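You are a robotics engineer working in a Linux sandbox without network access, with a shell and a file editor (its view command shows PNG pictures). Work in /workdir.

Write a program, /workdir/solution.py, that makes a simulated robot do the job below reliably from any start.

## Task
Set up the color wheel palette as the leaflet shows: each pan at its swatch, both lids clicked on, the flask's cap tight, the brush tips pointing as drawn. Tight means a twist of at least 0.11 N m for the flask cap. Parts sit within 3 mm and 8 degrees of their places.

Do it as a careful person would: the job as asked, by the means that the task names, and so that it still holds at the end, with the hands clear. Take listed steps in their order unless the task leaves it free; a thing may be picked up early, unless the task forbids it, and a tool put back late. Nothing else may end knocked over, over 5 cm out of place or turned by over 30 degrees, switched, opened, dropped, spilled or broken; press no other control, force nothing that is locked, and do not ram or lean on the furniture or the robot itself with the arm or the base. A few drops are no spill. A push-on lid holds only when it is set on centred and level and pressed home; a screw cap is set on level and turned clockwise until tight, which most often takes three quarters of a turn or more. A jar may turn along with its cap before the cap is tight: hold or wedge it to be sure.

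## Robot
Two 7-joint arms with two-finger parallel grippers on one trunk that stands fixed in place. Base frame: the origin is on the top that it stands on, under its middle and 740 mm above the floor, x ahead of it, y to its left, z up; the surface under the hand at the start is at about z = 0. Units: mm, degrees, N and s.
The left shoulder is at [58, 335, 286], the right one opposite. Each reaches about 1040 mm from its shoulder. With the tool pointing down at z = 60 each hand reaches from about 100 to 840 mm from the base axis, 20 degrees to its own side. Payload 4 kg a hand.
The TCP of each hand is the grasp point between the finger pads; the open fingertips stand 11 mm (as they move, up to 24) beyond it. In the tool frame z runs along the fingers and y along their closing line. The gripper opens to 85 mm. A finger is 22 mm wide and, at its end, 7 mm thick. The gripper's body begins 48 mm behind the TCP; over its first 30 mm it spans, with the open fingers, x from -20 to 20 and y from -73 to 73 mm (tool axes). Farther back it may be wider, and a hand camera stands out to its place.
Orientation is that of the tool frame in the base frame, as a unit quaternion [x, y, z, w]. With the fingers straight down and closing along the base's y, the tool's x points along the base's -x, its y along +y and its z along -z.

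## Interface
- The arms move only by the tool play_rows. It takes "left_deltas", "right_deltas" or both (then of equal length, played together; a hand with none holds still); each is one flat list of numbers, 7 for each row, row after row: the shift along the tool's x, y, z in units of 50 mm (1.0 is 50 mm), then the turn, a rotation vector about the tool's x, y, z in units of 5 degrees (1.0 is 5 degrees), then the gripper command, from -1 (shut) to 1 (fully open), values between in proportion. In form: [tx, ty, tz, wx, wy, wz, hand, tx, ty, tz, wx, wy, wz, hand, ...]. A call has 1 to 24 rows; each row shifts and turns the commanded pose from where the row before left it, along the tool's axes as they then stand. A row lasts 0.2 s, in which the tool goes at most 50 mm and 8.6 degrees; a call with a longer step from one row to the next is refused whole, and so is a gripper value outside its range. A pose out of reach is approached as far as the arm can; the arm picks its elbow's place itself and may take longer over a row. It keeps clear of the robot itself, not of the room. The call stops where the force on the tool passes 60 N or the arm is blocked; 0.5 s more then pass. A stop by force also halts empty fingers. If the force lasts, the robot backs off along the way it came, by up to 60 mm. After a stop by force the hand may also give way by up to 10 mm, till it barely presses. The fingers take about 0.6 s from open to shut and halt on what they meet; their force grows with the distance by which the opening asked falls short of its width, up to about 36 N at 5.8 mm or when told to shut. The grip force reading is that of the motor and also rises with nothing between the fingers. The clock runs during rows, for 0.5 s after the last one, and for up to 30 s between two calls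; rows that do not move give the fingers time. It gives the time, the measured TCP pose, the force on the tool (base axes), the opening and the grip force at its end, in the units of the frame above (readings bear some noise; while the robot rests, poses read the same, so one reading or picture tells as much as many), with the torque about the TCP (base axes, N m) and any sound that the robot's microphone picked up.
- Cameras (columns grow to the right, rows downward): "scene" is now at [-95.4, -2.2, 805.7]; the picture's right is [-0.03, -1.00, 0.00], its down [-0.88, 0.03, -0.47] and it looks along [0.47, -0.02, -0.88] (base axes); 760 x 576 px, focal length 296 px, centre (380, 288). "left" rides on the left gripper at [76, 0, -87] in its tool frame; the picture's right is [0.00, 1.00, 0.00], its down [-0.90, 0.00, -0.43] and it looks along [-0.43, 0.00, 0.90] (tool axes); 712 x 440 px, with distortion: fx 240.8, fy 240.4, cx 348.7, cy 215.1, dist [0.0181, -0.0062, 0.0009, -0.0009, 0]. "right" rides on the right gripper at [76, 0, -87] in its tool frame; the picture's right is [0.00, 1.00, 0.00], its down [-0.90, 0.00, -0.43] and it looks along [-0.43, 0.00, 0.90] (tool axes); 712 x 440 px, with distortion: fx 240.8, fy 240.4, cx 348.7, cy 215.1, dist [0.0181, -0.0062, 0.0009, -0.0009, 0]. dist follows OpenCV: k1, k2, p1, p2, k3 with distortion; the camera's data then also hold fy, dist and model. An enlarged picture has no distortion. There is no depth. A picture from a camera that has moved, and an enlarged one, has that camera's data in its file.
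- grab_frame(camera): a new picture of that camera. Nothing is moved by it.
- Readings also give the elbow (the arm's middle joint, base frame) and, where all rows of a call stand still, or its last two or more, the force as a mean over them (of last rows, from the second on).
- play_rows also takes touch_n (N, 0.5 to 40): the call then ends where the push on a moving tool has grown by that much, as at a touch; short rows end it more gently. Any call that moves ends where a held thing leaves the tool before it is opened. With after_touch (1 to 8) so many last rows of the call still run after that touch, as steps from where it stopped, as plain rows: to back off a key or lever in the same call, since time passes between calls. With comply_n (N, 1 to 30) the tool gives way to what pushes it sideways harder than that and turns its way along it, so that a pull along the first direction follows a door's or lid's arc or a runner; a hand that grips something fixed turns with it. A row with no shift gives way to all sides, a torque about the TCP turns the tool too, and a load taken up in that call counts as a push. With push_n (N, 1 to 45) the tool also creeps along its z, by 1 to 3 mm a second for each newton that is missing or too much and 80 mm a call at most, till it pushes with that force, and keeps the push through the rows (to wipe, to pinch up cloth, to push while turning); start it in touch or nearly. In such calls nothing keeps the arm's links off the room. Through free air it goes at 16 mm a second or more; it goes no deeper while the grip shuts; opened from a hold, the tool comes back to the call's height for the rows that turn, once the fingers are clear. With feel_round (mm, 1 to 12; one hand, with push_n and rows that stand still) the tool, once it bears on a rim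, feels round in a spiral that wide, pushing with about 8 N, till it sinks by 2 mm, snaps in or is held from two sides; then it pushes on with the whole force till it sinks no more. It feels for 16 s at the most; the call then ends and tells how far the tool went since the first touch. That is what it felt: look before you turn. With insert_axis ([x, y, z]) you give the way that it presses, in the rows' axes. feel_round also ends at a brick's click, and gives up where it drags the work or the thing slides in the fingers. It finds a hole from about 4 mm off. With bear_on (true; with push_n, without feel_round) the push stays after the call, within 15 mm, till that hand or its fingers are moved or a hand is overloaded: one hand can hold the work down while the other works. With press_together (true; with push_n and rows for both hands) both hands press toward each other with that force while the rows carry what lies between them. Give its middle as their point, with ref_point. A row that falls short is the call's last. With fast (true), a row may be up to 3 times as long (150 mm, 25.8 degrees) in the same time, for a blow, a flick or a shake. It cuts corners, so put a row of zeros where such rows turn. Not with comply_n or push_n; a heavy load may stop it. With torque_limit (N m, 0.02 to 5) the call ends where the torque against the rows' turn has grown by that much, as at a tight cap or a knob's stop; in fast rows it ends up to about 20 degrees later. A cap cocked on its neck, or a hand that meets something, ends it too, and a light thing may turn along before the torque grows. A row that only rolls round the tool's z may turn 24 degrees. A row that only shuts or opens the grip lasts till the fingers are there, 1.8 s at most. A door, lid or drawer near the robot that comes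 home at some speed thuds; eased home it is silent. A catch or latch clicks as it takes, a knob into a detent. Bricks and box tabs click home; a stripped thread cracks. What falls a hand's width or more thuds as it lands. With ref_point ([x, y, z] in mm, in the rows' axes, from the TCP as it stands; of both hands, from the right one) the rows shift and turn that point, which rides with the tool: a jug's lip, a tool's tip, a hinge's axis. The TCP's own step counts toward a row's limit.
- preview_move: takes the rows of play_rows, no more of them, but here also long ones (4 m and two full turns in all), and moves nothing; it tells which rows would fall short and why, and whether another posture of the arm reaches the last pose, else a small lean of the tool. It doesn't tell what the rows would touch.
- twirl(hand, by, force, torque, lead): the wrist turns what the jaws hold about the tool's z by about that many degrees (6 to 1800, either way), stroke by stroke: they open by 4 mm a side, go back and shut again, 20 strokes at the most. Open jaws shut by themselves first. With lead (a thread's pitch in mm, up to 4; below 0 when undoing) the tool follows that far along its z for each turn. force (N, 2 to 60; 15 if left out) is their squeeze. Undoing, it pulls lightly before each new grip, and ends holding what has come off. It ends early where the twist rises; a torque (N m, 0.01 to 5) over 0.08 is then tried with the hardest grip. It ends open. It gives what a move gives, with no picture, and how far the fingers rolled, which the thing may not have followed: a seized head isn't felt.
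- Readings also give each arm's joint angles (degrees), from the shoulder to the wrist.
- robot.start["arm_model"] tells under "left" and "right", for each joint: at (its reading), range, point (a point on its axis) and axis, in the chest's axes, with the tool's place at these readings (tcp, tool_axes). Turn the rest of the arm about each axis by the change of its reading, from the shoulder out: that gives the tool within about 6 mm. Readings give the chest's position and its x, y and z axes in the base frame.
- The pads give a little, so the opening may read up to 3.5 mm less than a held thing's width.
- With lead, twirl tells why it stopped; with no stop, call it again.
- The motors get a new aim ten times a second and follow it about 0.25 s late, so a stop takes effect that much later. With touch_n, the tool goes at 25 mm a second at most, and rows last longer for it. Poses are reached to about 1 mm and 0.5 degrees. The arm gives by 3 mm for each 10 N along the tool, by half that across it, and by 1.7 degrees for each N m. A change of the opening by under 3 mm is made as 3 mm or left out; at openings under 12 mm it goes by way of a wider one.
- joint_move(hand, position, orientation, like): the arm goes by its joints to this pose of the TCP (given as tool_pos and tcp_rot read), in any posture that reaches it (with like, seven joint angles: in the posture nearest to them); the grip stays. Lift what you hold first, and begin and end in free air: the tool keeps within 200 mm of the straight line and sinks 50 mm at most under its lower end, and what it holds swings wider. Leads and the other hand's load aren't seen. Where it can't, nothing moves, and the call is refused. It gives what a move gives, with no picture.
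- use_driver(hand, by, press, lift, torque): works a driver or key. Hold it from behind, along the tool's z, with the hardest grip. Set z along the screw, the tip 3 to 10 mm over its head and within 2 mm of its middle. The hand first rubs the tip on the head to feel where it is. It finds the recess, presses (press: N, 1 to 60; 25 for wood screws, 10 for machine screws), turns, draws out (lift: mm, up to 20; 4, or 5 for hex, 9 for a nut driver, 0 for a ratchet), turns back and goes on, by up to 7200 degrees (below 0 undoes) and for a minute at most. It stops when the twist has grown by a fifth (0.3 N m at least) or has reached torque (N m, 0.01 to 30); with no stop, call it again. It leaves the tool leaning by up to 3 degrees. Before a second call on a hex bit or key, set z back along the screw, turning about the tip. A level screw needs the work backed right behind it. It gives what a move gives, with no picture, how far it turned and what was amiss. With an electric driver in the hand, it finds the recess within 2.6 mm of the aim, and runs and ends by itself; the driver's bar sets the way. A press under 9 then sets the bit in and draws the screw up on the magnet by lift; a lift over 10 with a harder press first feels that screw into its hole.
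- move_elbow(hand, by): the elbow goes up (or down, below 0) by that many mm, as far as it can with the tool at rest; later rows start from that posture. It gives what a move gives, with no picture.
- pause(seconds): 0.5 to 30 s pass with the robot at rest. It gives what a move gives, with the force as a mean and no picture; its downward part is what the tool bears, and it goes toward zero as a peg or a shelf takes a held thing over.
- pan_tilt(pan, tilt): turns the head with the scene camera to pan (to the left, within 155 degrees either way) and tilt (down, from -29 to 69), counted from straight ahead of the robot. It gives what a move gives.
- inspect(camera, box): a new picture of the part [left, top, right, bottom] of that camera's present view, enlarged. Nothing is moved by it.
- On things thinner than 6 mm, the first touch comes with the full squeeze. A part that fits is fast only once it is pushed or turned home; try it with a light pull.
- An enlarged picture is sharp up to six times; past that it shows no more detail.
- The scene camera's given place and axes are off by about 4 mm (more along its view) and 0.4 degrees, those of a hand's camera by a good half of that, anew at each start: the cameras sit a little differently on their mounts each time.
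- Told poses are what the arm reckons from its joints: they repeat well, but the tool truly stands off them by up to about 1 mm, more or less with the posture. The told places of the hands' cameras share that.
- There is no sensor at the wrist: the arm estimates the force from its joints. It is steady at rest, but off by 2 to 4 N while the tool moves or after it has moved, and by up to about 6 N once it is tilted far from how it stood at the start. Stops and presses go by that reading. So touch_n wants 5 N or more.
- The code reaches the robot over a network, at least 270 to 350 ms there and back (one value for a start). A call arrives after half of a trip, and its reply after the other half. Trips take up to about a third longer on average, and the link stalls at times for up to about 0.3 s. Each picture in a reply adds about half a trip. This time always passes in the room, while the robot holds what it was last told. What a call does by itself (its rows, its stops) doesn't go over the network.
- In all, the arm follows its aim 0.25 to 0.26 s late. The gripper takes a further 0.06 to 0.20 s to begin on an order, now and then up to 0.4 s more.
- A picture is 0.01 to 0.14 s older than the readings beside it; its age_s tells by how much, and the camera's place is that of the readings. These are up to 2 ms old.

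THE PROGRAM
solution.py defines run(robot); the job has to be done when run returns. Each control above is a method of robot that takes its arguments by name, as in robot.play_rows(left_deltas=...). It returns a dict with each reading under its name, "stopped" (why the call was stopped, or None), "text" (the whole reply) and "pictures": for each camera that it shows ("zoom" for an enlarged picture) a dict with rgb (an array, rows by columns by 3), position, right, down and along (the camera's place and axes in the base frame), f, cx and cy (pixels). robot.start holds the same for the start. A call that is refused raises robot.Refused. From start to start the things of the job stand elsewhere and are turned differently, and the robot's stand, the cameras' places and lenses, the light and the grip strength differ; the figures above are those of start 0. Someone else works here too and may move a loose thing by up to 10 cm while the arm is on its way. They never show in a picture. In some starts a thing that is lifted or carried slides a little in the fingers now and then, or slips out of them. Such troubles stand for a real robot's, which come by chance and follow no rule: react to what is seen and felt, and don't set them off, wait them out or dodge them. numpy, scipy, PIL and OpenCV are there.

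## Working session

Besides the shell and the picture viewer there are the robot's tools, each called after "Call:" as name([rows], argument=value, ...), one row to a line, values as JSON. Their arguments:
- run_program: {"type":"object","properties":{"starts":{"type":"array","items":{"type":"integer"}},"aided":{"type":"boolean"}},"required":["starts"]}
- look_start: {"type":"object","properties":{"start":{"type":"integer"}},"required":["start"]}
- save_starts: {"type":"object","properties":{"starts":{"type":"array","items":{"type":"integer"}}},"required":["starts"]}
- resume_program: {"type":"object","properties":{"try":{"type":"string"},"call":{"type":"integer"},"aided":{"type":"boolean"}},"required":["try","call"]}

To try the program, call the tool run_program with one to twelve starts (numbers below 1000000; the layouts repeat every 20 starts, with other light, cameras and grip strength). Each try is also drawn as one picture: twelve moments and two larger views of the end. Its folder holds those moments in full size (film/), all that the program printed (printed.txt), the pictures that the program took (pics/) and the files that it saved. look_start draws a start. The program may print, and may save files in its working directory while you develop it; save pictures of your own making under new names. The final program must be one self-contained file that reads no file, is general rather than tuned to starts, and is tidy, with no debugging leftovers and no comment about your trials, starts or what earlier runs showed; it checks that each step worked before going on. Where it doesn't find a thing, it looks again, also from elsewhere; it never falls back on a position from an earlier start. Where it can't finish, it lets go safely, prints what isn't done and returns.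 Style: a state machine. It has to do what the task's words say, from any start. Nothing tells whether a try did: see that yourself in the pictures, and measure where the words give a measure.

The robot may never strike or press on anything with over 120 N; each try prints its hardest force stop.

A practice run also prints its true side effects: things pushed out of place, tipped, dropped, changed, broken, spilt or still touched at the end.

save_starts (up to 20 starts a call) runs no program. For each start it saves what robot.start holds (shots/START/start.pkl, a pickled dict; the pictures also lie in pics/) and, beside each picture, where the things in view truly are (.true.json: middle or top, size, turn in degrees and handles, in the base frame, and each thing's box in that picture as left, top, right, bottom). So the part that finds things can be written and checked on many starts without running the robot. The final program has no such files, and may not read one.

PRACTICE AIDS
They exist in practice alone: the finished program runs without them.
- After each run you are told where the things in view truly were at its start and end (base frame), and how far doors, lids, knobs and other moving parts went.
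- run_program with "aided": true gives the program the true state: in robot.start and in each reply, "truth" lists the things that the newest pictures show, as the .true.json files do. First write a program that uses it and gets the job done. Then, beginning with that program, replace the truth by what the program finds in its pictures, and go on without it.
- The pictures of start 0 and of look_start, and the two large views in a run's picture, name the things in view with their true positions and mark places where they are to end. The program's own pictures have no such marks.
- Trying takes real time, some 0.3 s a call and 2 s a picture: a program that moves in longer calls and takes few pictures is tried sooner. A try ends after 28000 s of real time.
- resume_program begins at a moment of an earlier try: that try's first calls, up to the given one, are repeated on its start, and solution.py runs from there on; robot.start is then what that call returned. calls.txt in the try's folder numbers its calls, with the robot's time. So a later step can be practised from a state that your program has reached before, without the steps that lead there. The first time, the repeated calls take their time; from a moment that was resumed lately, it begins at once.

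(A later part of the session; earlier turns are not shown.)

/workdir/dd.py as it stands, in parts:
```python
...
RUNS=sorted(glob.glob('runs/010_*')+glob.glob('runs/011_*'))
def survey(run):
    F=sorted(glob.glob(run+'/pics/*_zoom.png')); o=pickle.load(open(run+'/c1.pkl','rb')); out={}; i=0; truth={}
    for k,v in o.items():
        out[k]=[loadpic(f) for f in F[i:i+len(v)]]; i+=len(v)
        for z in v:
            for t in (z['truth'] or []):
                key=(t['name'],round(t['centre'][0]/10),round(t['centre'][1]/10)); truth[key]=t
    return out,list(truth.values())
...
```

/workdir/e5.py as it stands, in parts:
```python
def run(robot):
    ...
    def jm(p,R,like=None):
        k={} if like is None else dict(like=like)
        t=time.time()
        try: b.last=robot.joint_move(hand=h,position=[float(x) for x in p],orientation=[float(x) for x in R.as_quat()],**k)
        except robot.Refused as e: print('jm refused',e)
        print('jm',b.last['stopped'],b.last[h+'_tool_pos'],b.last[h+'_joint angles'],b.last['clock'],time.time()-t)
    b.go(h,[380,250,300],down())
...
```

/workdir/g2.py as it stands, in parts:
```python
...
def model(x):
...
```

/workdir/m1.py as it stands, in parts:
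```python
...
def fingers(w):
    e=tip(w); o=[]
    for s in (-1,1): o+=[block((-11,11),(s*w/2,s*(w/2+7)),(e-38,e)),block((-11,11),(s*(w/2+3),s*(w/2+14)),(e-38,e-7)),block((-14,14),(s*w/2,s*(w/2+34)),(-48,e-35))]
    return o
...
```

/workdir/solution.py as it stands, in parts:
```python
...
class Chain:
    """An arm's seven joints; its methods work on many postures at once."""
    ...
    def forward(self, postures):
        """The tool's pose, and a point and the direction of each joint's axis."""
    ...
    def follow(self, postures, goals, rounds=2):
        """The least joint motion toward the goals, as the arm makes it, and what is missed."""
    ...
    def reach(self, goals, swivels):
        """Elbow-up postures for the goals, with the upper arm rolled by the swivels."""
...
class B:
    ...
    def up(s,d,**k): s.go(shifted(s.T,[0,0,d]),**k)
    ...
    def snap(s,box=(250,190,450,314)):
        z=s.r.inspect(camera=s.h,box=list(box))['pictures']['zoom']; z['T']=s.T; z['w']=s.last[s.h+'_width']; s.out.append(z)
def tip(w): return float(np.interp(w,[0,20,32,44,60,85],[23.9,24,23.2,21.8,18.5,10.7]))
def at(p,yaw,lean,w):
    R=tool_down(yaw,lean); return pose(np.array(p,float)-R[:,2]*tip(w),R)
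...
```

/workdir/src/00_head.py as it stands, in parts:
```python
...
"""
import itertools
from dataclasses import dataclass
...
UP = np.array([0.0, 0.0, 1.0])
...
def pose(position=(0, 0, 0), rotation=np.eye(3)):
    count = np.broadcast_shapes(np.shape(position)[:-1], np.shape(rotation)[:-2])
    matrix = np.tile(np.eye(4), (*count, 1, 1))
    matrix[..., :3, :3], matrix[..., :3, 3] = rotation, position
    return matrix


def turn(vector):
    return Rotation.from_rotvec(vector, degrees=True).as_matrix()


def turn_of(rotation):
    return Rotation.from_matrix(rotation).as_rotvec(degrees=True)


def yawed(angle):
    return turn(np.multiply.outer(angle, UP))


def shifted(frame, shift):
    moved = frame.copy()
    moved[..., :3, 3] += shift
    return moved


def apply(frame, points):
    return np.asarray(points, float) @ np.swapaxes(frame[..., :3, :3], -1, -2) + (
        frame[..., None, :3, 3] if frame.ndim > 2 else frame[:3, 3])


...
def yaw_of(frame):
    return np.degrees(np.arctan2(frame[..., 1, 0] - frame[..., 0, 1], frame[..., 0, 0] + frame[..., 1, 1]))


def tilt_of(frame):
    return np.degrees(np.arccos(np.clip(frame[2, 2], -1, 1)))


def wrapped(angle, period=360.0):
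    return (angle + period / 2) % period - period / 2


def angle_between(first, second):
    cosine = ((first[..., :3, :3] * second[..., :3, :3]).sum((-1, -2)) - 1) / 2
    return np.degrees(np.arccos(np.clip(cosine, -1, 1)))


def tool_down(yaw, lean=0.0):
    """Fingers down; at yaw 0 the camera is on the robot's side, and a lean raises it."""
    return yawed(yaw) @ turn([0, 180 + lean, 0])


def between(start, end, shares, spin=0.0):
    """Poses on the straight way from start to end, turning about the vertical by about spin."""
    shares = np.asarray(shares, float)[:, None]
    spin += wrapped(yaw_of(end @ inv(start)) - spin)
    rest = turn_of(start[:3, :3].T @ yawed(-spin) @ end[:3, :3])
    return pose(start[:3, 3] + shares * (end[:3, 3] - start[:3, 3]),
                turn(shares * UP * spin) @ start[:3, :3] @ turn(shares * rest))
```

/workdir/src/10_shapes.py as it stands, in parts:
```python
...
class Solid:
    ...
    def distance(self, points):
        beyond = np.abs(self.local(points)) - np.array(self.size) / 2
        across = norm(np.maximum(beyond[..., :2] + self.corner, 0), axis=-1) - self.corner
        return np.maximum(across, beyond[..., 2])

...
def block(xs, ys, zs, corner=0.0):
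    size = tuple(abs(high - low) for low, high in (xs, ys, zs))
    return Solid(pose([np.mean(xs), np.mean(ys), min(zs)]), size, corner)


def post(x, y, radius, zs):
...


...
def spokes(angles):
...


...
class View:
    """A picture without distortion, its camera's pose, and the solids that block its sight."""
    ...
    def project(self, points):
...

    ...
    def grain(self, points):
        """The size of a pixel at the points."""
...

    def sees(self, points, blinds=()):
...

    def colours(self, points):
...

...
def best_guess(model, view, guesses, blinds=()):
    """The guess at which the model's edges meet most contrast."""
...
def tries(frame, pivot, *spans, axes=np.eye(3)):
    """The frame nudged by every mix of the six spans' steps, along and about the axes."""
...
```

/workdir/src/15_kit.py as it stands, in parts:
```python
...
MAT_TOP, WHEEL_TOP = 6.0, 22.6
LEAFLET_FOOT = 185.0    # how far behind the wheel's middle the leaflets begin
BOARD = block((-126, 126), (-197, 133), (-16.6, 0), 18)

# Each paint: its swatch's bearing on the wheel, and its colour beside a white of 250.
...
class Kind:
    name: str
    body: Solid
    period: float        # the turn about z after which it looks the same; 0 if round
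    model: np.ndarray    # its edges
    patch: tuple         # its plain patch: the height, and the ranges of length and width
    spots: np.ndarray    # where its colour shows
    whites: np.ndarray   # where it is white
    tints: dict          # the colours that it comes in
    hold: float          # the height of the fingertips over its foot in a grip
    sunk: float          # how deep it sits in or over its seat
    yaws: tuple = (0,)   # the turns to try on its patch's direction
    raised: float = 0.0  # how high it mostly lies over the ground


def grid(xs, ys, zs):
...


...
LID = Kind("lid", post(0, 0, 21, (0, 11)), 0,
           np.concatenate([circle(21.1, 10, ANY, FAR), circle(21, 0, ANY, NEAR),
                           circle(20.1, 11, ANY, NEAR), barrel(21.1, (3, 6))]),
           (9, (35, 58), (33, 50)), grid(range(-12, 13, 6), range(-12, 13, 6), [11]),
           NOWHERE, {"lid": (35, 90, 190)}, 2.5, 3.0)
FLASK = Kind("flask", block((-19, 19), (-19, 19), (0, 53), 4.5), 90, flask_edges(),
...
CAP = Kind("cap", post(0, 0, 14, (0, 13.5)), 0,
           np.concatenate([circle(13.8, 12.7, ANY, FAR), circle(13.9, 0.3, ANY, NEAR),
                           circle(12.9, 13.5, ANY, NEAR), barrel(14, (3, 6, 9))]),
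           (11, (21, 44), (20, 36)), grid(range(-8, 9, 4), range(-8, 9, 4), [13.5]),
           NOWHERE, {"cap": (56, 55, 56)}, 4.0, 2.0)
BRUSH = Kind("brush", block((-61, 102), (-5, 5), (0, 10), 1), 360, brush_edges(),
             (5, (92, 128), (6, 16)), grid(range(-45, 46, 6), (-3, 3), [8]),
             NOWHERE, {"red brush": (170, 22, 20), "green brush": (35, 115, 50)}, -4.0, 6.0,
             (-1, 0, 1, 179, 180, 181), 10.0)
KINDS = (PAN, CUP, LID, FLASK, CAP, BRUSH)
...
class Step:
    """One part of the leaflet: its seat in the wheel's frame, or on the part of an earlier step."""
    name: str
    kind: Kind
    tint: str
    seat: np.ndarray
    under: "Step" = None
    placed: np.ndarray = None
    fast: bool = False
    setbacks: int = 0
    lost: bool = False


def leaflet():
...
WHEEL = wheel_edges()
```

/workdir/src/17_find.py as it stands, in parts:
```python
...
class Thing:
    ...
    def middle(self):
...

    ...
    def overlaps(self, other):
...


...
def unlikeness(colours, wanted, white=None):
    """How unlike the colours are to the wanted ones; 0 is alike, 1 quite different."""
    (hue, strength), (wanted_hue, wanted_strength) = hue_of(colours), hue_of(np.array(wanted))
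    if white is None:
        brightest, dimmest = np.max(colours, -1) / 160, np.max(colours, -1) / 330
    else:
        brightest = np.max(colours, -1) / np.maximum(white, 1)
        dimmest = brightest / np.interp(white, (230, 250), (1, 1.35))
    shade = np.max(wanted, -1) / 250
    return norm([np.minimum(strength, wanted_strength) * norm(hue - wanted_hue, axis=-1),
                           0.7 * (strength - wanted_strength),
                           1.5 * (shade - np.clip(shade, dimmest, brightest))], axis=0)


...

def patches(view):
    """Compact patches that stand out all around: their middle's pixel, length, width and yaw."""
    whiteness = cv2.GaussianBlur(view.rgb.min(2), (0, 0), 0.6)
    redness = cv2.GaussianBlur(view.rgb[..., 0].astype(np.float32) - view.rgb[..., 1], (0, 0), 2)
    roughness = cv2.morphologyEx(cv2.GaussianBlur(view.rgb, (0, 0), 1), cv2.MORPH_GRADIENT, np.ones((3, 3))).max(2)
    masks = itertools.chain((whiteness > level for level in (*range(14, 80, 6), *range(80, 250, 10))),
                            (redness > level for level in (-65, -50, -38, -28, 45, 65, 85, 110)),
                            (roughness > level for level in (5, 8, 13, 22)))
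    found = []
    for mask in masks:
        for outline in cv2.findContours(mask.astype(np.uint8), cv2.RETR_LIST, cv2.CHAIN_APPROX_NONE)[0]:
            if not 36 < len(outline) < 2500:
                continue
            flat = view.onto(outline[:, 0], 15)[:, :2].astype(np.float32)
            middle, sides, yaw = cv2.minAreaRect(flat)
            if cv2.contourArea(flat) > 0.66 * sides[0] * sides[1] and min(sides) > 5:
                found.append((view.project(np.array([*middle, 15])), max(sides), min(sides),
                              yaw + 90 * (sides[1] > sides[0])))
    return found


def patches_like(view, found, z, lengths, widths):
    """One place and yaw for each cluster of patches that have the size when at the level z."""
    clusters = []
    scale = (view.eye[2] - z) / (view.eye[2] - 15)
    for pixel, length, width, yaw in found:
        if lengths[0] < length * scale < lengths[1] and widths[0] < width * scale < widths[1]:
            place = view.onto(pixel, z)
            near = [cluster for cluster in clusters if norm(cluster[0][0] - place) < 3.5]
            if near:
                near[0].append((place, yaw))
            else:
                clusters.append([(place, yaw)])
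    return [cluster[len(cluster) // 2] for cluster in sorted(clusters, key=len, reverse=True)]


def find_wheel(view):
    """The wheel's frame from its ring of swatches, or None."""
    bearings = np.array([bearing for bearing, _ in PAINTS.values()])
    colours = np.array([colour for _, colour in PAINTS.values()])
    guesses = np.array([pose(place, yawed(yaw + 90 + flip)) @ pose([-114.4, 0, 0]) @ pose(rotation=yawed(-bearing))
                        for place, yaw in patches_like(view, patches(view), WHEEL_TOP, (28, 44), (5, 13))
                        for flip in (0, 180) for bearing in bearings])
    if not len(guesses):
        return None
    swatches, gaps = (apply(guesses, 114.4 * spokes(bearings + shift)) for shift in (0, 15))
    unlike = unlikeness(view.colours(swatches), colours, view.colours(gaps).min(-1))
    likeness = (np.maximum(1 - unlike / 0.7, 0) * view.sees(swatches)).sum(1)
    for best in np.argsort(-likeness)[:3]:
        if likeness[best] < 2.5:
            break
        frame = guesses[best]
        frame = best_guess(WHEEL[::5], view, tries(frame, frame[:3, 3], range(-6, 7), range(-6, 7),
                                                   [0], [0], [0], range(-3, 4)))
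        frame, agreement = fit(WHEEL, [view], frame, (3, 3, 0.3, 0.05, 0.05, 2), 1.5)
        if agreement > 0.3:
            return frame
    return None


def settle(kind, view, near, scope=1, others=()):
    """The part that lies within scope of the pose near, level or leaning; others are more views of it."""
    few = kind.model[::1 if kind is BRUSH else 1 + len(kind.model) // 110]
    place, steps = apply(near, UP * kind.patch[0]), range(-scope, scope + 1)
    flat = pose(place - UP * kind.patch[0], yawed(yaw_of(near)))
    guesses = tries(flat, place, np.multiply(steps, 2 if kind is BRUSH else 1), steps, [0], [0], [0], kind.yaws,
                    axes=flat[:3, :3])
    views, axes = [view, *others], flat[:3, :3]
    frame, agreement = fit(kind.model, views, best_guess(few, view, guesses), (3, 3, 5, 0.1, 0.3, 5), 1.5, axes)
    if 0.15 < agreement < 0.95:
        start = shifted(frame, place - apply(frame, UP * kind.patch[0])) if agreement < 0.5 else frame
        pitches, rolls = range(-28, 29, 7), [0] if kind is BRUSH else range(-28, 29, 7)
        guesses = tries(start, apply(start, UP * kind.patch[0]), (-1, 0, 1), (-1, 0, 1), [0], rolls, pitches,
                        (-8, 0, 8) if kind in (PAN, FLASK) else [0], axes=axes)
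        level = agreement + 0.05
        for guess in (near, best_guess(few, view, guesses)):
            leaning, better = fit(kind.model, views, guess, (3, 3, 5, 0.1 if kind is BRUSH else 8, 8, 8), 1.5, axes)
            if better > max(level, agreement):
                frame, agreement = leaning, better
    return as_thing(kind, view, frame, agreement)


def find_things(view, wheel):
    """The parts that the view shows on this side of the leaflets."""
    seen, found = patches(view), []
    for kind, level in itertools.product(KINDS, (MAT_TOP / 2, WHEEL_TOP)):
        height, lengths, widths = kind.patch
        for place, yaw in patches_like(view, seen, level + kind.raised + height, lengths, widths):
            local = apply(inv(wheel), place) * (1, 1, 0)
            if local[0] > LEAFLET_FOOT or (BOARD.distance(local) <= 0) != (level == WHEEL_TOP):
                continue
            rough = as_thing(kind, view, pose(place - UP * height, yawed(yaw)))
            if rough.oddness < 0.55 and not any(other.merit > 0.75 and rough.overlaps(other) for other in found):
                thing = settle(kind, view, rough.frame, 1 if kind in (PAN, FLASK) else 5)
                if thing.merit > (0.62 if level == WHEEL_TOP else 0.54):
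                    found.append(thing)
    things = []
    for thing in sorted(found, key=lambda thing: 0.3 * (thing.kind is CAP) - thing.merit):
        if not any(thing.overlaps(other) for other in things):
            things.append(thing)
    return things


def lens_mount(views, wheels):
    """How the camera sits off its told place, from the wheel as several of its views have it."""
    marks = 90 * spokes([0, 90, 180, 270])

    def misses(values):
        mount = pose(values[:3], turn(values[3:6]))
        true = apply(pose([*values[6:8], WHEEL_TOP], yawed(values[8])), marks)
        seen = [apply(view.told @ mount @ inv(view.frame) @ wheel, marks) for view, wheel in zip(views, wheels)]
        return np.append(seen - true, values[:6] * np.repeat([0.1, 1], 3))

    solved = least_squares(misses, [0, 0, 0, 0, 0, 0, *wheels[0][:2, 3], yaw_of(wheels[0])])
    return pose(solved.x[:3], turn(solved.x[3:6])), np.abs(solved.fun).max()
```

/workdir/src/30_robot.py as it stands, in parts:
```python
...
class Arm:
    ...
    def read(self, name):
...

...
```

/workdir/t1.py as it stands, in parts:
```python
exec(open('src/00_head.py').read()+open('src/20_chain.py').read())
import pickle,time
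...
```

View /workdir/v/a.png

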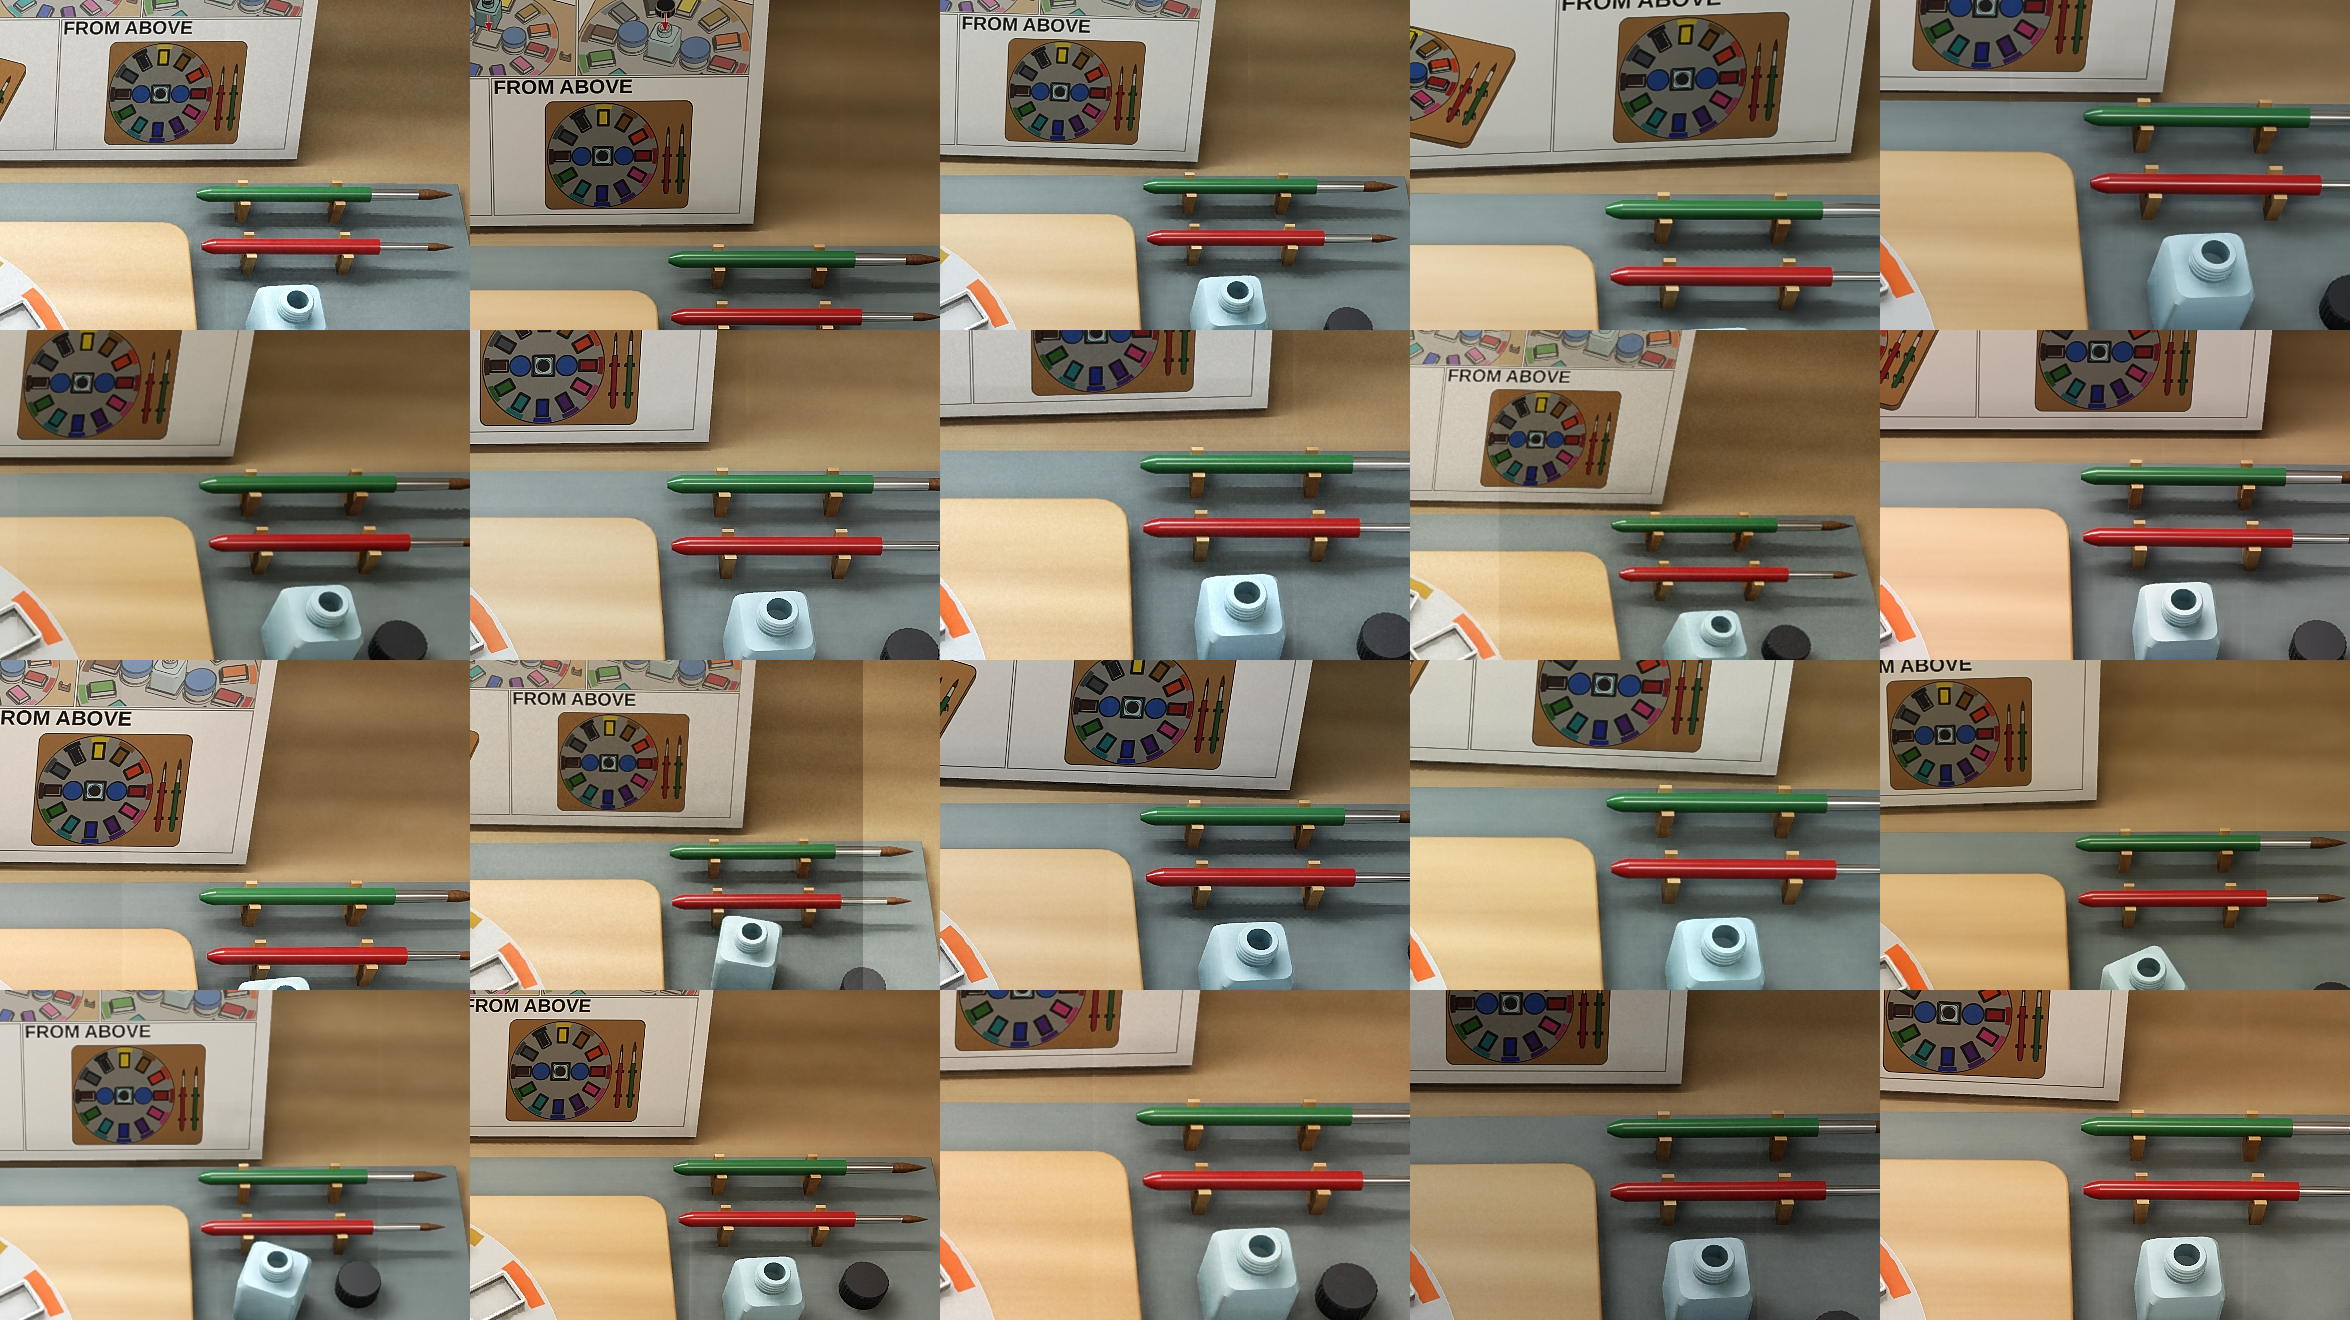

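```bash
cd /workdir; cat > q1.py <<'E'
from dd import *
for f in ('00_head','10_shapes','15_kit','17_find','20_chain','30_robot','40_plan'): exec(open(f'src/{f}.py').read())
for r in RUNS[:20]:
    o,t=survey(r); v=View(o['scene']); W=find_wheel(v)
    out=[]
    for y in (-300,-270,-240,-200,-100,0,100,250,350):
        xs=np.arange(160,260,.5)
        P=apply(W,grid(xs,[y],[-WHEEL_TOP]))
        c=v.colours(P).min(1); d=c[4:]-c[:-4]; k=np.argmax(d>45)
        out.append('%4.0f'%xs[k+4] if d[k]>45 else '   -')
    print(r[-2:],W[:2,3].round(),round(float(yaw_of(W)),1),' '.join(out))
E
python q1.py
```

```text
20 [338.  26.] -0.1  167  167  167  188  188  187  186  195  195
21 [284. 122.] -0.0  166  166  166  186  185  184  182  196  196
22 [343.  75.] -0.1  164  164  164  186  188  192  196  198  198
23 [295.  67.] -0.0  166  166  166  190  186  180  254  196  196
24 [347.  14.] -0.6  162  162  162  178  178  178  178  198  198
25 [342. -76.] 0.3  172  163  172  183  184  184  184  197  197
26 [336.  78.] 0.1  162  162  162  190  190  188  187  198  198
27 [342. 122.] -0.1  163  163  163  198  194  191  188  197  197
28 [344. -80.] -0.2  172  163  162  182  184  185  186  198  198
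29 [344. 123.] -0.4  162  162  162  194  194  194  193  197  198
30 [291. -18.] 0.0  162  162  162  184  186  188  189  197  197
31 [343. 126.] 0.2  163  163  163  185  188  190  192  198  198
32 [339.  18.] -0.2  163  163  163  184  189  193  198  196  196
33 [332.  73.] -0.3  230  179  180  182  186  191  196  195  195
34 [335. 124.] 0.2    -    -  168  162  190  186  184  196  196
35 [343. 118.] 0.2  162  162  162  178  178  178  178  196  196
36 [348.  15.] -0.1  165  165  165  191  192  192  192  199  198
37 [344.  21.] 0.0  162  162  162  195  192  190  187  196  197
38 [339. 118.] 0.3  163  163  163  194  194  195  196  196  196
39 [342. 127.] -0.3  162  162  162  180  186  190  195  198  198
```

```bash
cd /workdir; python - <<'E'
import re
def sub(f,a,b):
    s=open(f).read(); assert s.count(a)==1,(f,a,s.count(a)); open(f,'w').write(s.replace(a,b))
s=open('src/00_head.py').read()
s=s[:s.index('def between')]+'''def level(frame):
    return pose(frame[:3, 3], yawed(yaw_of(frame)))


def between(start, end, share, spin=0.0):
    """The pose at a share of the straight way from start to end, turning about the vertical by about spin."""
    share = np.asarray(share, float)
    spin = spin + wrapped(yaw_of(end @ inv(start)) - spin)
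    rest = turn_of(inv(start)[..., :3, :3] @ yawed(-spin) @ end[..., :3, :3])
    return pose(start[..., :3, 3] + share[..., None] * (end - start)[..., :3, 3],
                yawed(share * spin) @ start[..., :3, :3] @ turn(share[..., None] * rest))
'''
open('src/00_head.py','w').write(s)
sub('src/15_kit.py','''LEAFLET_FOOT = 185.0    # how far behind the wheel's middle the leaflets begin
BOARD = block((-126, 126), (-197, 133), (-16.6, 0), 18)
''','''# What stands by the wheel, in its frame: the board, the leaning leaflets behind it, the brushes' cradles.
LEAFLET_FOOT = 178.0
BOARD = block((-126, 126), (-197, 133), (-WHEEL_TOP, 0), 18)
FIXTURES = [BOARD, block((0, 20), (-700, 700), (0, 310)).at(pose([LEAFLET_FOOT, 0, -WHEEL_TOP], turn([0, 28, 0]))),
            *(block((x - 3, x + 3), (-181, -132), (0, 14.5)) for x in (-60.5, -0.5))]
''')
sub('src/17_find.py','''        level = agreement + 0.05
''','''        least = agreement + 0.05
''')
sub('src/17_find.py','if better > max(level, agreement):','if better > max(least, agreement):')
sub('src/17_find.py','''    seen, found = patches(view), []
    for kind, level in itertools.product(KINDS, (MAT_TOP / 2, WHEEL_TOP)):
        height, lengths, widths = kind.patch
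        for place, yaw in patches_like(view, seen, level + kind.raised + height, lengths, widths):
            local = apply(inv(wheel), place) * (1, 1, 0)
            if local[0] > LEAFLET_FOOT or (BOARD.distance(local) <= 0) != (level == WHEEL_TOP):''','''    found = []
    for kind, ground in itertools.product(KINDS, (MAT_TOP / 2, WHEEL_TOP)):
        height, lengths, widths = kind.patch
        for place, yaw in patches_like(view, ground + kind.raised + height, lengths, widths):
            local = apply(inv(wheel), place) * (1, 1, 0)
            if local[0] > LEAFLET_FOOT or (BOARD.distance(local) <= 0) != (ground == WHEEL_TOP):''')
sub('src/17_find.py','(0.62 if level == WHEEL_TOP else 0.54)','(0.62 if ground == WHEEL_TOP else 0.54)')
sub('src/17_find.py','def patches(view):','@functools.lru_cache(1)\ndef patches(view):')
sub('src/17_find.py','def patches_like(view, found, z, lengths, widths):','def patches_like(view, z, lengths, widths):')
sub('src/17_find.py','for pixel, length, width, yaw in found:','for pixel, length, width, yaw in patches(view):')
sub('src/17_find.py','patches_like(view, patches(view), WHEEL_TOP,','patches_like(view, WHEEL_TOP,')
sub('src/17_find.py','(3, 3, 0.3, 0.05, 0.05, 2), 1.5)','(3, 3, 3, 0.5, 0.5, 2), 2)')
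sub('src/17_find.py','''    return norm([np.minimum(strength, wanted_strength) * norm(hue - wanted_hue, axis=-1),
                           0.7 * (strength - wanted_strength),
                           1.5 *''','''    return norm([np.minimum(strength, wanted_strength) * norm(hue - wanted_hue, axis=-1),
                 0.7 * (strength - wanted_strength),
                 1.5 *''')
sub('src/00_head.py','import itertools','import functools\nimport itertools')
E
cat > src/30_robot.py <<'E'


# ------------------------------------------------------------------ the robot

class Setback(Exception):
    """A move or a check did not work out."""


def tip_reach(opening):
    """How far the fingertips stand beyond the TCP."""
    return float(np.interp(opening, [20, 32, 44, 60, 85], [24, 23.2, 21.8, 18.5, 10.7]))


def gripper(opening):
    """The solids of the palm and the fingers, in the tool's frame."""
    tip, half, palm = tip_reach(opening), opening / 2, 64 + opening / 9
    return [block((-20, 20), (-palm, palm), (-78, -48)),
            *(block((-x, x), (side * (half + inner), side * (half + outer)), (tip - top, tip - bottom))
              for x, inner, outer, bottom, top in ((11, 0, 7, 0, 38), (11, 3, 14, 7, 38), (14, 0, 34, 36, 72))
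              for side in (-1, 1))]


WRIST = np.vstack([solid.skin(18) for solid in (
    post(0, 0, 40, (-140, -78)), block((60, 96), (-16, 16), (-115, -80)),
    block((-57, -28), (-25, 25), (-130, -86)), block((-46, 72), (-46, 46), (-165, -140)),
    post(0, 0, 48, (-300, -165)))])
TRUNK = [post(0, 0, 60, (0, 80)), block((0, 80), (-32, 32), (0, 80)), post(0, 0, 35, (0, 800)),
         post(60, 333, 48, (0, 340)), post(60, -333, 48, (0, 340))]
SWIVELS = (-55, -30, -80)
TRAVEL_HEIGHT = 140.0    # of the fingertips; a move by the joints may sink 50 under it
WIDE_OPEN = 85.0


@functools.lru_cache(32)
def hand_points(opening):
    """Points on the hand, and the room that each is given."""
    skin = np.vstack([solid.skin(6) for solid in gripper(opening)])
    return np.vstack([skin, WRIST]), np.repeat([0, 7], [len(skin), len(WRIST)])


def clearance(tools, opening, solids):
    """The hand's least distance from the solids."""
    points, room = hand_points(round(opening))
    points = apply(np.reshape(tools, (-1, 4, 4)), points)
    return min((solid.distance(points) - room).min() for solid in solids)


class Camera:
    """Takes enlarged pictures, alone or joined to one view."""

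    def __init__(self, robot, name):
        self.robot, self.name, self.mount = robot, name, np.eye(4)
        self.whole = View([robot.start["pictures"][name]])

    def look(self, frame, points, tiles=(1, 1), blinds=()):
        """A view of the points, for which the camera stands at frame."""
        self.whole.frame = frame
        size, tiles = self.whole.size, np.array(tiles)
        pixels = np.clip(self.whole.project(points), 0, size)
        stride = 0.96 * (tiles - 1) + 1
        tile = size * min(max(1 / 6, *(np.ptp(pixels, axis=0) / stride / size)), *(1 / stride))
        corner = np.clip((pixels.min(0) + pixels.max(0) - tile * stride) / 2, 0, size - tile * stride)
        pictures = []
        for index in itertools.product(*map(range, tiles)):
            low = np.floor(np.maximum(corner + 0.96 * tile * index, 0))
            box = [*low, *np.minimum(low + np.round(tile), size)]
            pictures.append(self.robot.inspect(camera=self.name, box=list(map(int, box)))["pictures"]["zoom"])
        return View(pictures, self.mount, blinds)


def around(place, radius):
    return place + radius * spokes(range(0, 360, 30))


class Arm:
    """An arm with its hand and camera. It keeps the commanded pose, on which rows build."""

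    def __init__(self, robot, side):
        self.robot, self.side, self.sign, self.reply = robot, side, 1 if side == "left" else -1, robot.start
        chest = pose(robot.start["chest position"], np.transpose(robot.start["chest axes"]))
        self.chain = Chain(robot.start["arm_model"][side], chest)
        self.camera = Camera(robot, side)
        self.lens = inv(self.tool) @ self.camera.whole.told
        self.aim, self.opening, self.holds, self.heard = self.tool, WIDE_OPEN, None, ""
        self.home = pose([350, self.sign * 500, 280], tool_down(self.sign * 30))

    def read(self, name):
        return self.reply[f"{self.side}_{name}"]

    @property
    def tool(self):
        return pose(self.read("tool_pos"), Rotation.from_quat(self.read("tcp_rot")).as_matrix())

    @property
    def tip(self):
        return apply(self.tool, UP * tip_reach(self.read("width")))

    def look(self, points, tiles=(1, 1)):
        blinds = [solid.at(self.tool) for solid in gripper(self.read("width"))]
        return self.camera.look(self.tool @ self.lens, points, tiles, blinds)

    def gazes(self, place, height, yaws):
        """Poses of the tool, at the height, in which its camera is aimed at the place."""
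        tools = pose(rotation=np.array([tool_down(yaw, lean) for yaw in yaws for lean in (0, 20)]))
        eyes, ways = (tools @ self.lens)[:, :3, 3], (tools @ self.lens)[:, :3, 2]
        return shifted(tools, place - eyes - ways * (place[2] - height - eyes[:, 2:]) / ways[:, 2:])

    def play(self, frames, **options):
        """Moves through the poses; tells whether a touch ended it."""
        self.heard = ""
        for first in range(0, len(frames), 24):
            chunk = frames[first:first + 24]
            steps = inv([self.aim, *chunk[:-1]]) @ chunk
            rows = np.column_stack([steps[:, :3, 3] / 50, turn_of(steps[:, :3, :3]) / 5,
                                    np.full(len(chunk), 2 * self.opening / WIDE_OPEN - 1)])
            self.reply = self.robot.play_rows(**{f"{self.side}_deltas": rows.ravel().tolist()}, **options)
            self.heard += str(self.reply.get("heard") or "")
            stopped, short = self.reply["stopped"], "out of reach" in self.reply["text"]
            self.aim = self.tool if stopped or short else chunk[-1]
            if self.holds and self.read("width") < self.holds - 5:
                self.holds = None
                raise Setback("it slipped out of the fingers")
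            if stopped and "as much as was asked" in stopped:
                return True
            if stopped or short:
                raise Setback(stopped or "a pose is out of reach")
        return False

    def line(self, *goals, step=25.0, spin=0.0, **options):
        """Moves straight from goal to goal, turning by about spin on the way to the last."""
        frames = [self.aim]
        for goal in goals:
            twist = spin if goal is goals[-1] else 0.0
            angle = np.hypot(twist, angle_between(frames[-1], goal))
            count = int(max(norm(goal[:3, 3] - frames[-1][:3, 3]) / step, angle / 7)) + 1
            frames.extend(between(frames[-1], goal, np.arange(1, count + 1) / count, twist))
        return self.play(np.array(frames[1:]), **options)

    def lift(self, by, **options):
        return self.line(shifted(self.aim, UP * by), **options)

    def true_to(self, goal):
        """The pose to command for the goal, given how the tool now stands off its command."""
        return shifted(goal, (self.aim - self.tool)[:3, 3] * (1, 1, 0))

    def grip(self, opening):
        self.opening, self.holds = float(np.clip(opening, 0, WIDE_OPEN)), None
        self.play(self.aim[None])

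    def twirl(self, **options):
        self.holds = None
        self.reply = self.robot.twirl(hand=self.side, **options)
        self.aim, self.opening = self.tool, self.read("width")

    def rise(self):
        """Brings the empty hand up to where it can travel, and opens it."""
        if self.tip[2] < TRAVEL_HEIGHT - 15:
            self.lift(TRAVEL_HEIGHT - self.tip[2], step=35)
        if self.opening < WIDE_OPEN:
            self.grip(WIDE_OPEN)

    def travel(self, goals, solids, postures=None):
        """Goes by the joints to the handiest of the goals that it can reach on a clear way."""
        self.rise()
        if postures is None:
            goals = np.reshape(goals, (-1, 4, 4))
            postures, missed = self.chain.reach(np.repeat(goals, len(SWIVELS), 0), np.tile(SWIVELS, len(goals)))
            postures = postures[missed < 1]
        slack = self.chain.slack(postures)
        for height in (0, 300) if (slack > 1).any() else ():
            if height:
                self.lift(max(height - self.aim[2, 3], 40), step=35)
            now = np.array(self.read("joint angles"))
            cost = np.abs(postures - now).max(1) + 8 * np.maximum(25 - slack, 0)
            for posture in postures[[index for index in np.argsort(cost) if slack[index] > 1][:6]]:
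                way = self.chain.forward(np.linspace(now, posture, 14))[0]
                if clearance(way[1:], WIDE_OPEN, solids) > 5 and self.swing(way[-1], posture):
                    return
        raise Setback("there is no clear way for the arm")

    def swing(self, goal, posture):
        try:
            self.reply = self.robot.joint_move(hand=self.side, position=goal[:3, 3].tolist(), like=posture.tolist(),
                                               orientation=Rotation.from_matrix(goal[:3, :3]).as_quat().tolist())
        except self.robot.Refused:
            return False
        self.aim = self.tool
        if self.reply["stopped"]:
            raise Setback(self.reply["stopped"])
        return True

    def park(self, solids):
        if norm(self.tool[:3, 3] - self.home[:3, 3]) > 20:
            self.travel(self.home, solids)
E
cat > src/40_plan.py <<'E'


# ------------------------------------------------------------------ planning a move

@dataclass
class Plan:
    arm: Arm
    grasp: np.ndarray      # the tool in the part's frame
    width: float           # of the part, between the pads
    opening: float         # of the fingers on their way to it
    posture: np.ndarray    # of the arm where it looks at the part
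    twist: np.ndarray      # the part in its seat's frame
    spin: float            # the turn about the vertical on the way there
    height: float          # of the part's foot on that way


def backed(tools, height):
    """The tool drawn back along its own axis by the given height."""
    return shifted(tools, tools[..., :3, 2] / tools[..., 2:3, 2] * np.asarray(height)[..., None])


def lookouts(tools):
    return backed(tools, TRAVEL_HEIGHT + 24 - tools[..., 2, 3])


def grasps(thing, floor):
    """The ways to take a part by its sides above the floor, each with the part's width there and a cost."""
    kind, size = thing.kind, thing.kind.body.size
    found = []
    for yaw, lean in itertools.product(range(0, 360, 180 if kind is BRUSH else 90 if kind.period else 20),
                                       (0, 10, 20, 30, 40, -10, -20)):
        width, axes = size[0 if yaw % 180 == 90 else 1], tool_down(yaw, lean)
        corners = grid((-11, 11), (-width / 2 - 12, width / 2 + 12), [0]) @ axes.T
        height = max(kind.hold, (floor + 1.3 - apply(thing.frame, corners)[:, 2].min()) / thing.frame[2, 2])
        if kind is not BRUSH:
            height = max(height, 1.3 - corners[:, 2].min())
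        if height < (4 if kind is BRUSH else size[2] - 2):
            cost = abs(lean) * (3 if kind in (CAP, BRUSH) else 0.8) + 12 * (width > size[1]) + 2 * (height - kind.hold)
            found.append((pose(UP * height - axes[:, 2] * tip_reach(width), axes), width, cost))
    if not found:
        raise Setback("the fingers cannot get at it")
    return [np.array(column) for column in zip(*found)]


def plan_move(arms, thing, seat, floor, height, solids, shunned):
    """The easiest way to bring the thing to its seat, with its foot carried at the height."""
    kind = thing.kind
    holds, widths, hold_costs = grasps(thing, floor)
    twists = pose(rotation=yawed(np.arange(0, 360, kind.period or 30)))
    options = []
    for arm in arms:
        if arm.sign * thing.frame[1, 3] < -220:
            continue
        chain = arm.chain
        hold, swivel = np.indices((len(holds), len(SWIVELS))).reshape(2, -1)
        picks = thing.frame @ holds[hold]
        postures, missed = chain.reach(picks, np.take(SWIVELS, swivel))
        looking, missed_there = chain.follow(postures, lookouts(picks), 5)
        slack = np.minimum(chain.slack(postures), chain.slack(looking))
        good = np.flatnonzero((np.maximum(missed, missed_there) < 1) & (slack > 4))
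        if not len(good):
            continue
        pick, twist, long_way = grid(good, range(len(twists)), range(2)).astype(int).T
        places = seat @ twists[twist] @ holds[hold[pick]]
        spins = wrapped(yaw_of(places @ inv(picks[pick])))
        spins -= 360 * np.sign(spins) * long_way
        useful = np.abs(spins) < (270 if kind.period else 130)
        pick, twist, places, spins = (each[useful] for each in (pick, twist, places, spins))
        starts = shifted(picks[pick], UP * (height - thing.frame[2, 3]))
        ends = shifted(places, UP * (height - seat[2, 3]))
        moving, slack = postures[pick], slack[pick]
        for goals in (*(between(starts, ends, share, spins) for share in np.linspace(0, 1, 13)), places):
            moving, missed = chain.follow(moving, goals, 3)
            slack = np.minimum(slack, np.where(missed < 3, chain.slack(moving), -1))
        costs = (hold_costs[hold[pick]] + 1.2 * np.maximum(20 - slack, 0) + 0.04 * np.abs(spins)
                 + 0.02 * np.abs(looking[pick] - arm.read("joint angles")).max(1) + 2 * (swivel[pick] > 0)
                 + 20 * (arm.sign * (thing.frame[1, 3] - seat[1, 3]) < 0))
        for other, tool in shunned:
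            costs += 25 * (other is arm) * (angle_between(picks[pick], tool) < 25)
        options += [(costs[n], Plan(arm, holds[hold[pick[n]]], widths[hold[pick[n]]], 0, looking[pick[n]],
                                    twists[twist[n]], spins[n], height), starts[n], ends[n])
                    for n in np.flatnonzero(slack > 4)]
    return roomiest(sorted(options, key=lambda option: option[0]), thing, seat, solids)


def roomiest(options, thing, seat, solids):
    """Of the options in the order of their cost, the best when the room for the hand counts too."""
    known = {}

    def room(tool, opening):
        key = (np.round(tool, 2) + 0).tobytes(), opening
        if key not in known:
            known[key] = clearance(tool, opening, solids)
        return known[key]

    best, least = None, np.inf
    for cost, plan, start, end in options:
        if cost >= least:
            break
        pick, place = thing.frame @ plan.grasp, seat @ plan.twist @ plan.grasp
        plan.opening = plan.width + (14 if room(pick, plan.width + 14) > 3 else 8)
        rooms = np.array([room(pick, plan.opening), room(place, plan.width + 7), room(lookouts(pick), WIDE_OPEN) - 5])
        cost += 6 * np.maximum(4 - rooms, 0).sum()
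        if cost < least and rooms.min() > 0.3:
            if clearance(between(start, end, np.linspace(0, 1, 7), plan.spin), plan.width, solids) > 0.3:
                best, least = plan, cost
    if best is None:
        raise Setback("no hand can bring it to its place")
    return best
E
cat > src/50_job.py <<'E'


# ------------------------------------------------------------------ the job

class State(Enum):
    SURVEY = auto()
    CALIBRATE = auto()
    CHOOSE = auto()
    SEARCH = auto()
    APPROACH = auto()
    GRASP = auto()
    CARRY = auto()
    SEAT = auto()
    PRESS = auto()
    SCREW = auto()
    VERIFY = auto()
    RECOVER = auto()
    INSPECT = auto()
    END = auto()


MOST_SETBACKS = 8    # for one step, and for the work between the steps
TOUCH = 7.0
LID_PUSH = 36.0
CAP_TORQUE = 0.17


class Job:
    """The state machine. Each state is a method that returns the next state or raises a Setback."""

    def __init__(self, robot):
        self.robot, self.head = robot, Camera(robot, "scene")
        self.arms = [Arm(robot, side) for side in ("left", "right")]
        self.arm, self.uncalibrated = self.arms[0], self.arms[::-1]
        self.steps, self.things, self.wheel = leaflet(), [], None
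        self.step = self.thing = self.plan = None
        self.held = None    # the part in the tool's frame
        self.spot = None    # where the part was last known to be
        self.shunned, self.setbacks, self.inspections = [], 0, 0

    def run(self):
        state = State.SURVEY
        while state is not State.END:
            try:
                state = getattr(self, state.name.lower())()
            except (Setback, self.robot.Refused) as trouble:
                state = self.count(state, trouble)
        self.finish()

    def count(self, state, trouble):
        """Books a setback; a step that keeps failing is given up."""
        step = self.step
        print(f"{step.name if step else 'palette'}, {state.name.lower()}: {trouble}")
        if step is None or step.lost:
            self.setbacks += 1
        else:
            step.setbacks += 1
            step.lost = step.setbacks >= MOST_SETBACKS or state is State.SEARCH and step.setbacks > 2
        return State.RECOVER if self.setbacks < MOST_SETBACKS else State.END

    # ---- what is known of the table

    def seat_of(self, step):
        return self.wheel @ (step.under.placed @ step.seat if step.under else step.seat)

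    def placed(self, but=None):
        return [step.kind.body.at(self.wheel @ step.placed) for step in self.steps
                if step.placed is not None and step is not but]

    def solids(self, but=None):
        if self.wheel is None:
            return TRUNK
        return [*(thing.solid for thing in self.things if thing is not but), *self.placed(),
                *(solid.at(self.wheel) for solid in FIXTURES), *TRUNK]

    def floor_at(self, thing):
        """The height under which the fingertips would meet what the thing lies on."""
        lowest = thing.solid.skin(50)[:, 2].min()
        local = apply(inv(self.wheel), thing.middle) * (1, 1, 0)
        ground = WHEEL_TOP + 4.5 * (norm(local) < 115) if BOARD.distance(local) <= 0 else min(lowest, MAT_TOP)
        return max(ground, lowest - 6 * (thing.kind is BRUSH))

    def height_over(self, thing, seat):
        """The height at which the thing's foot passes all that is on the way to its seat."""
        way = np.linspace(thing.frame[:3, 3], seat[:3, 3], 30)
        tops = [WHEEL_TOP + 14.5, thing.frame[2, 3], seat[2, 3] + thing.kind.sunk]
        for solid in (*self.placed(), *(other.solid for other in self.things if other is not thing)):
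            way[:, 2] = solid.frame[2, 3]
            if solid.distance(way).min() < (110 if thing.kind is BRUSH else 55):
                tops.append(solid.skin(50)[:, 2].max())
        return max(tops) + 12

    def take_stock(self, view):
        """Brings the list of loose parts up to date with the view."""
        placed = self.placed()
        found = [thing for thing in find_things(view, self.wheel)
                 if not any(solid.distance(thing.middle) < 2 for solid in placed)]
        for old in self.things:
            new = next((thing for thing in found if thing.overlaps(old)), None)
            if new is None and view.sees(apply(old.frame, old.kind.spots), placed).all():
                old = settle(old.kind, view, old.frame, 8)
                if old.merit > 0.45 and not any(old.overlaps(thing) for thing in found):
                    found.append(old)
            elif new is None:
                found.append(old)
            elif old.grain < new.grain and norm(new.middle - old.middle) < 4 + 12 * new.grain:
                found[found.index(new)] = old
        self.things = found

    def part_for(self, step):
        """The loose part for the step, when all parts of its kind are dealt out by their colours."""
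        wanted = [other for other in self.steps if other.kind is step.kind and other.placed is None]
        things = [thing for thing in self.things if thing.kind is step.kind]
        costs = np.reshape([min(thing.unlike[other.tint], 0.7) - 0.2 * thing.merit - 0.01 * (other is step)
                            for other in wanted for thing in things], (len(wanted), len(things)))
        for row, column in zip(*linear_sum_assignment(costs)):
            if wanted[row] is step and things[column].unlike[step.tint] < 0.6:
                return things[column]
        return None

    # ---- looking

    def use(self, arm):
        """Makes the arm the working one, with the other out of its way."""
        for other in self.arms:
            if other is not arm:
                self.arm = other
                other.park(self.solids())
        self.arm = arm
        return arm

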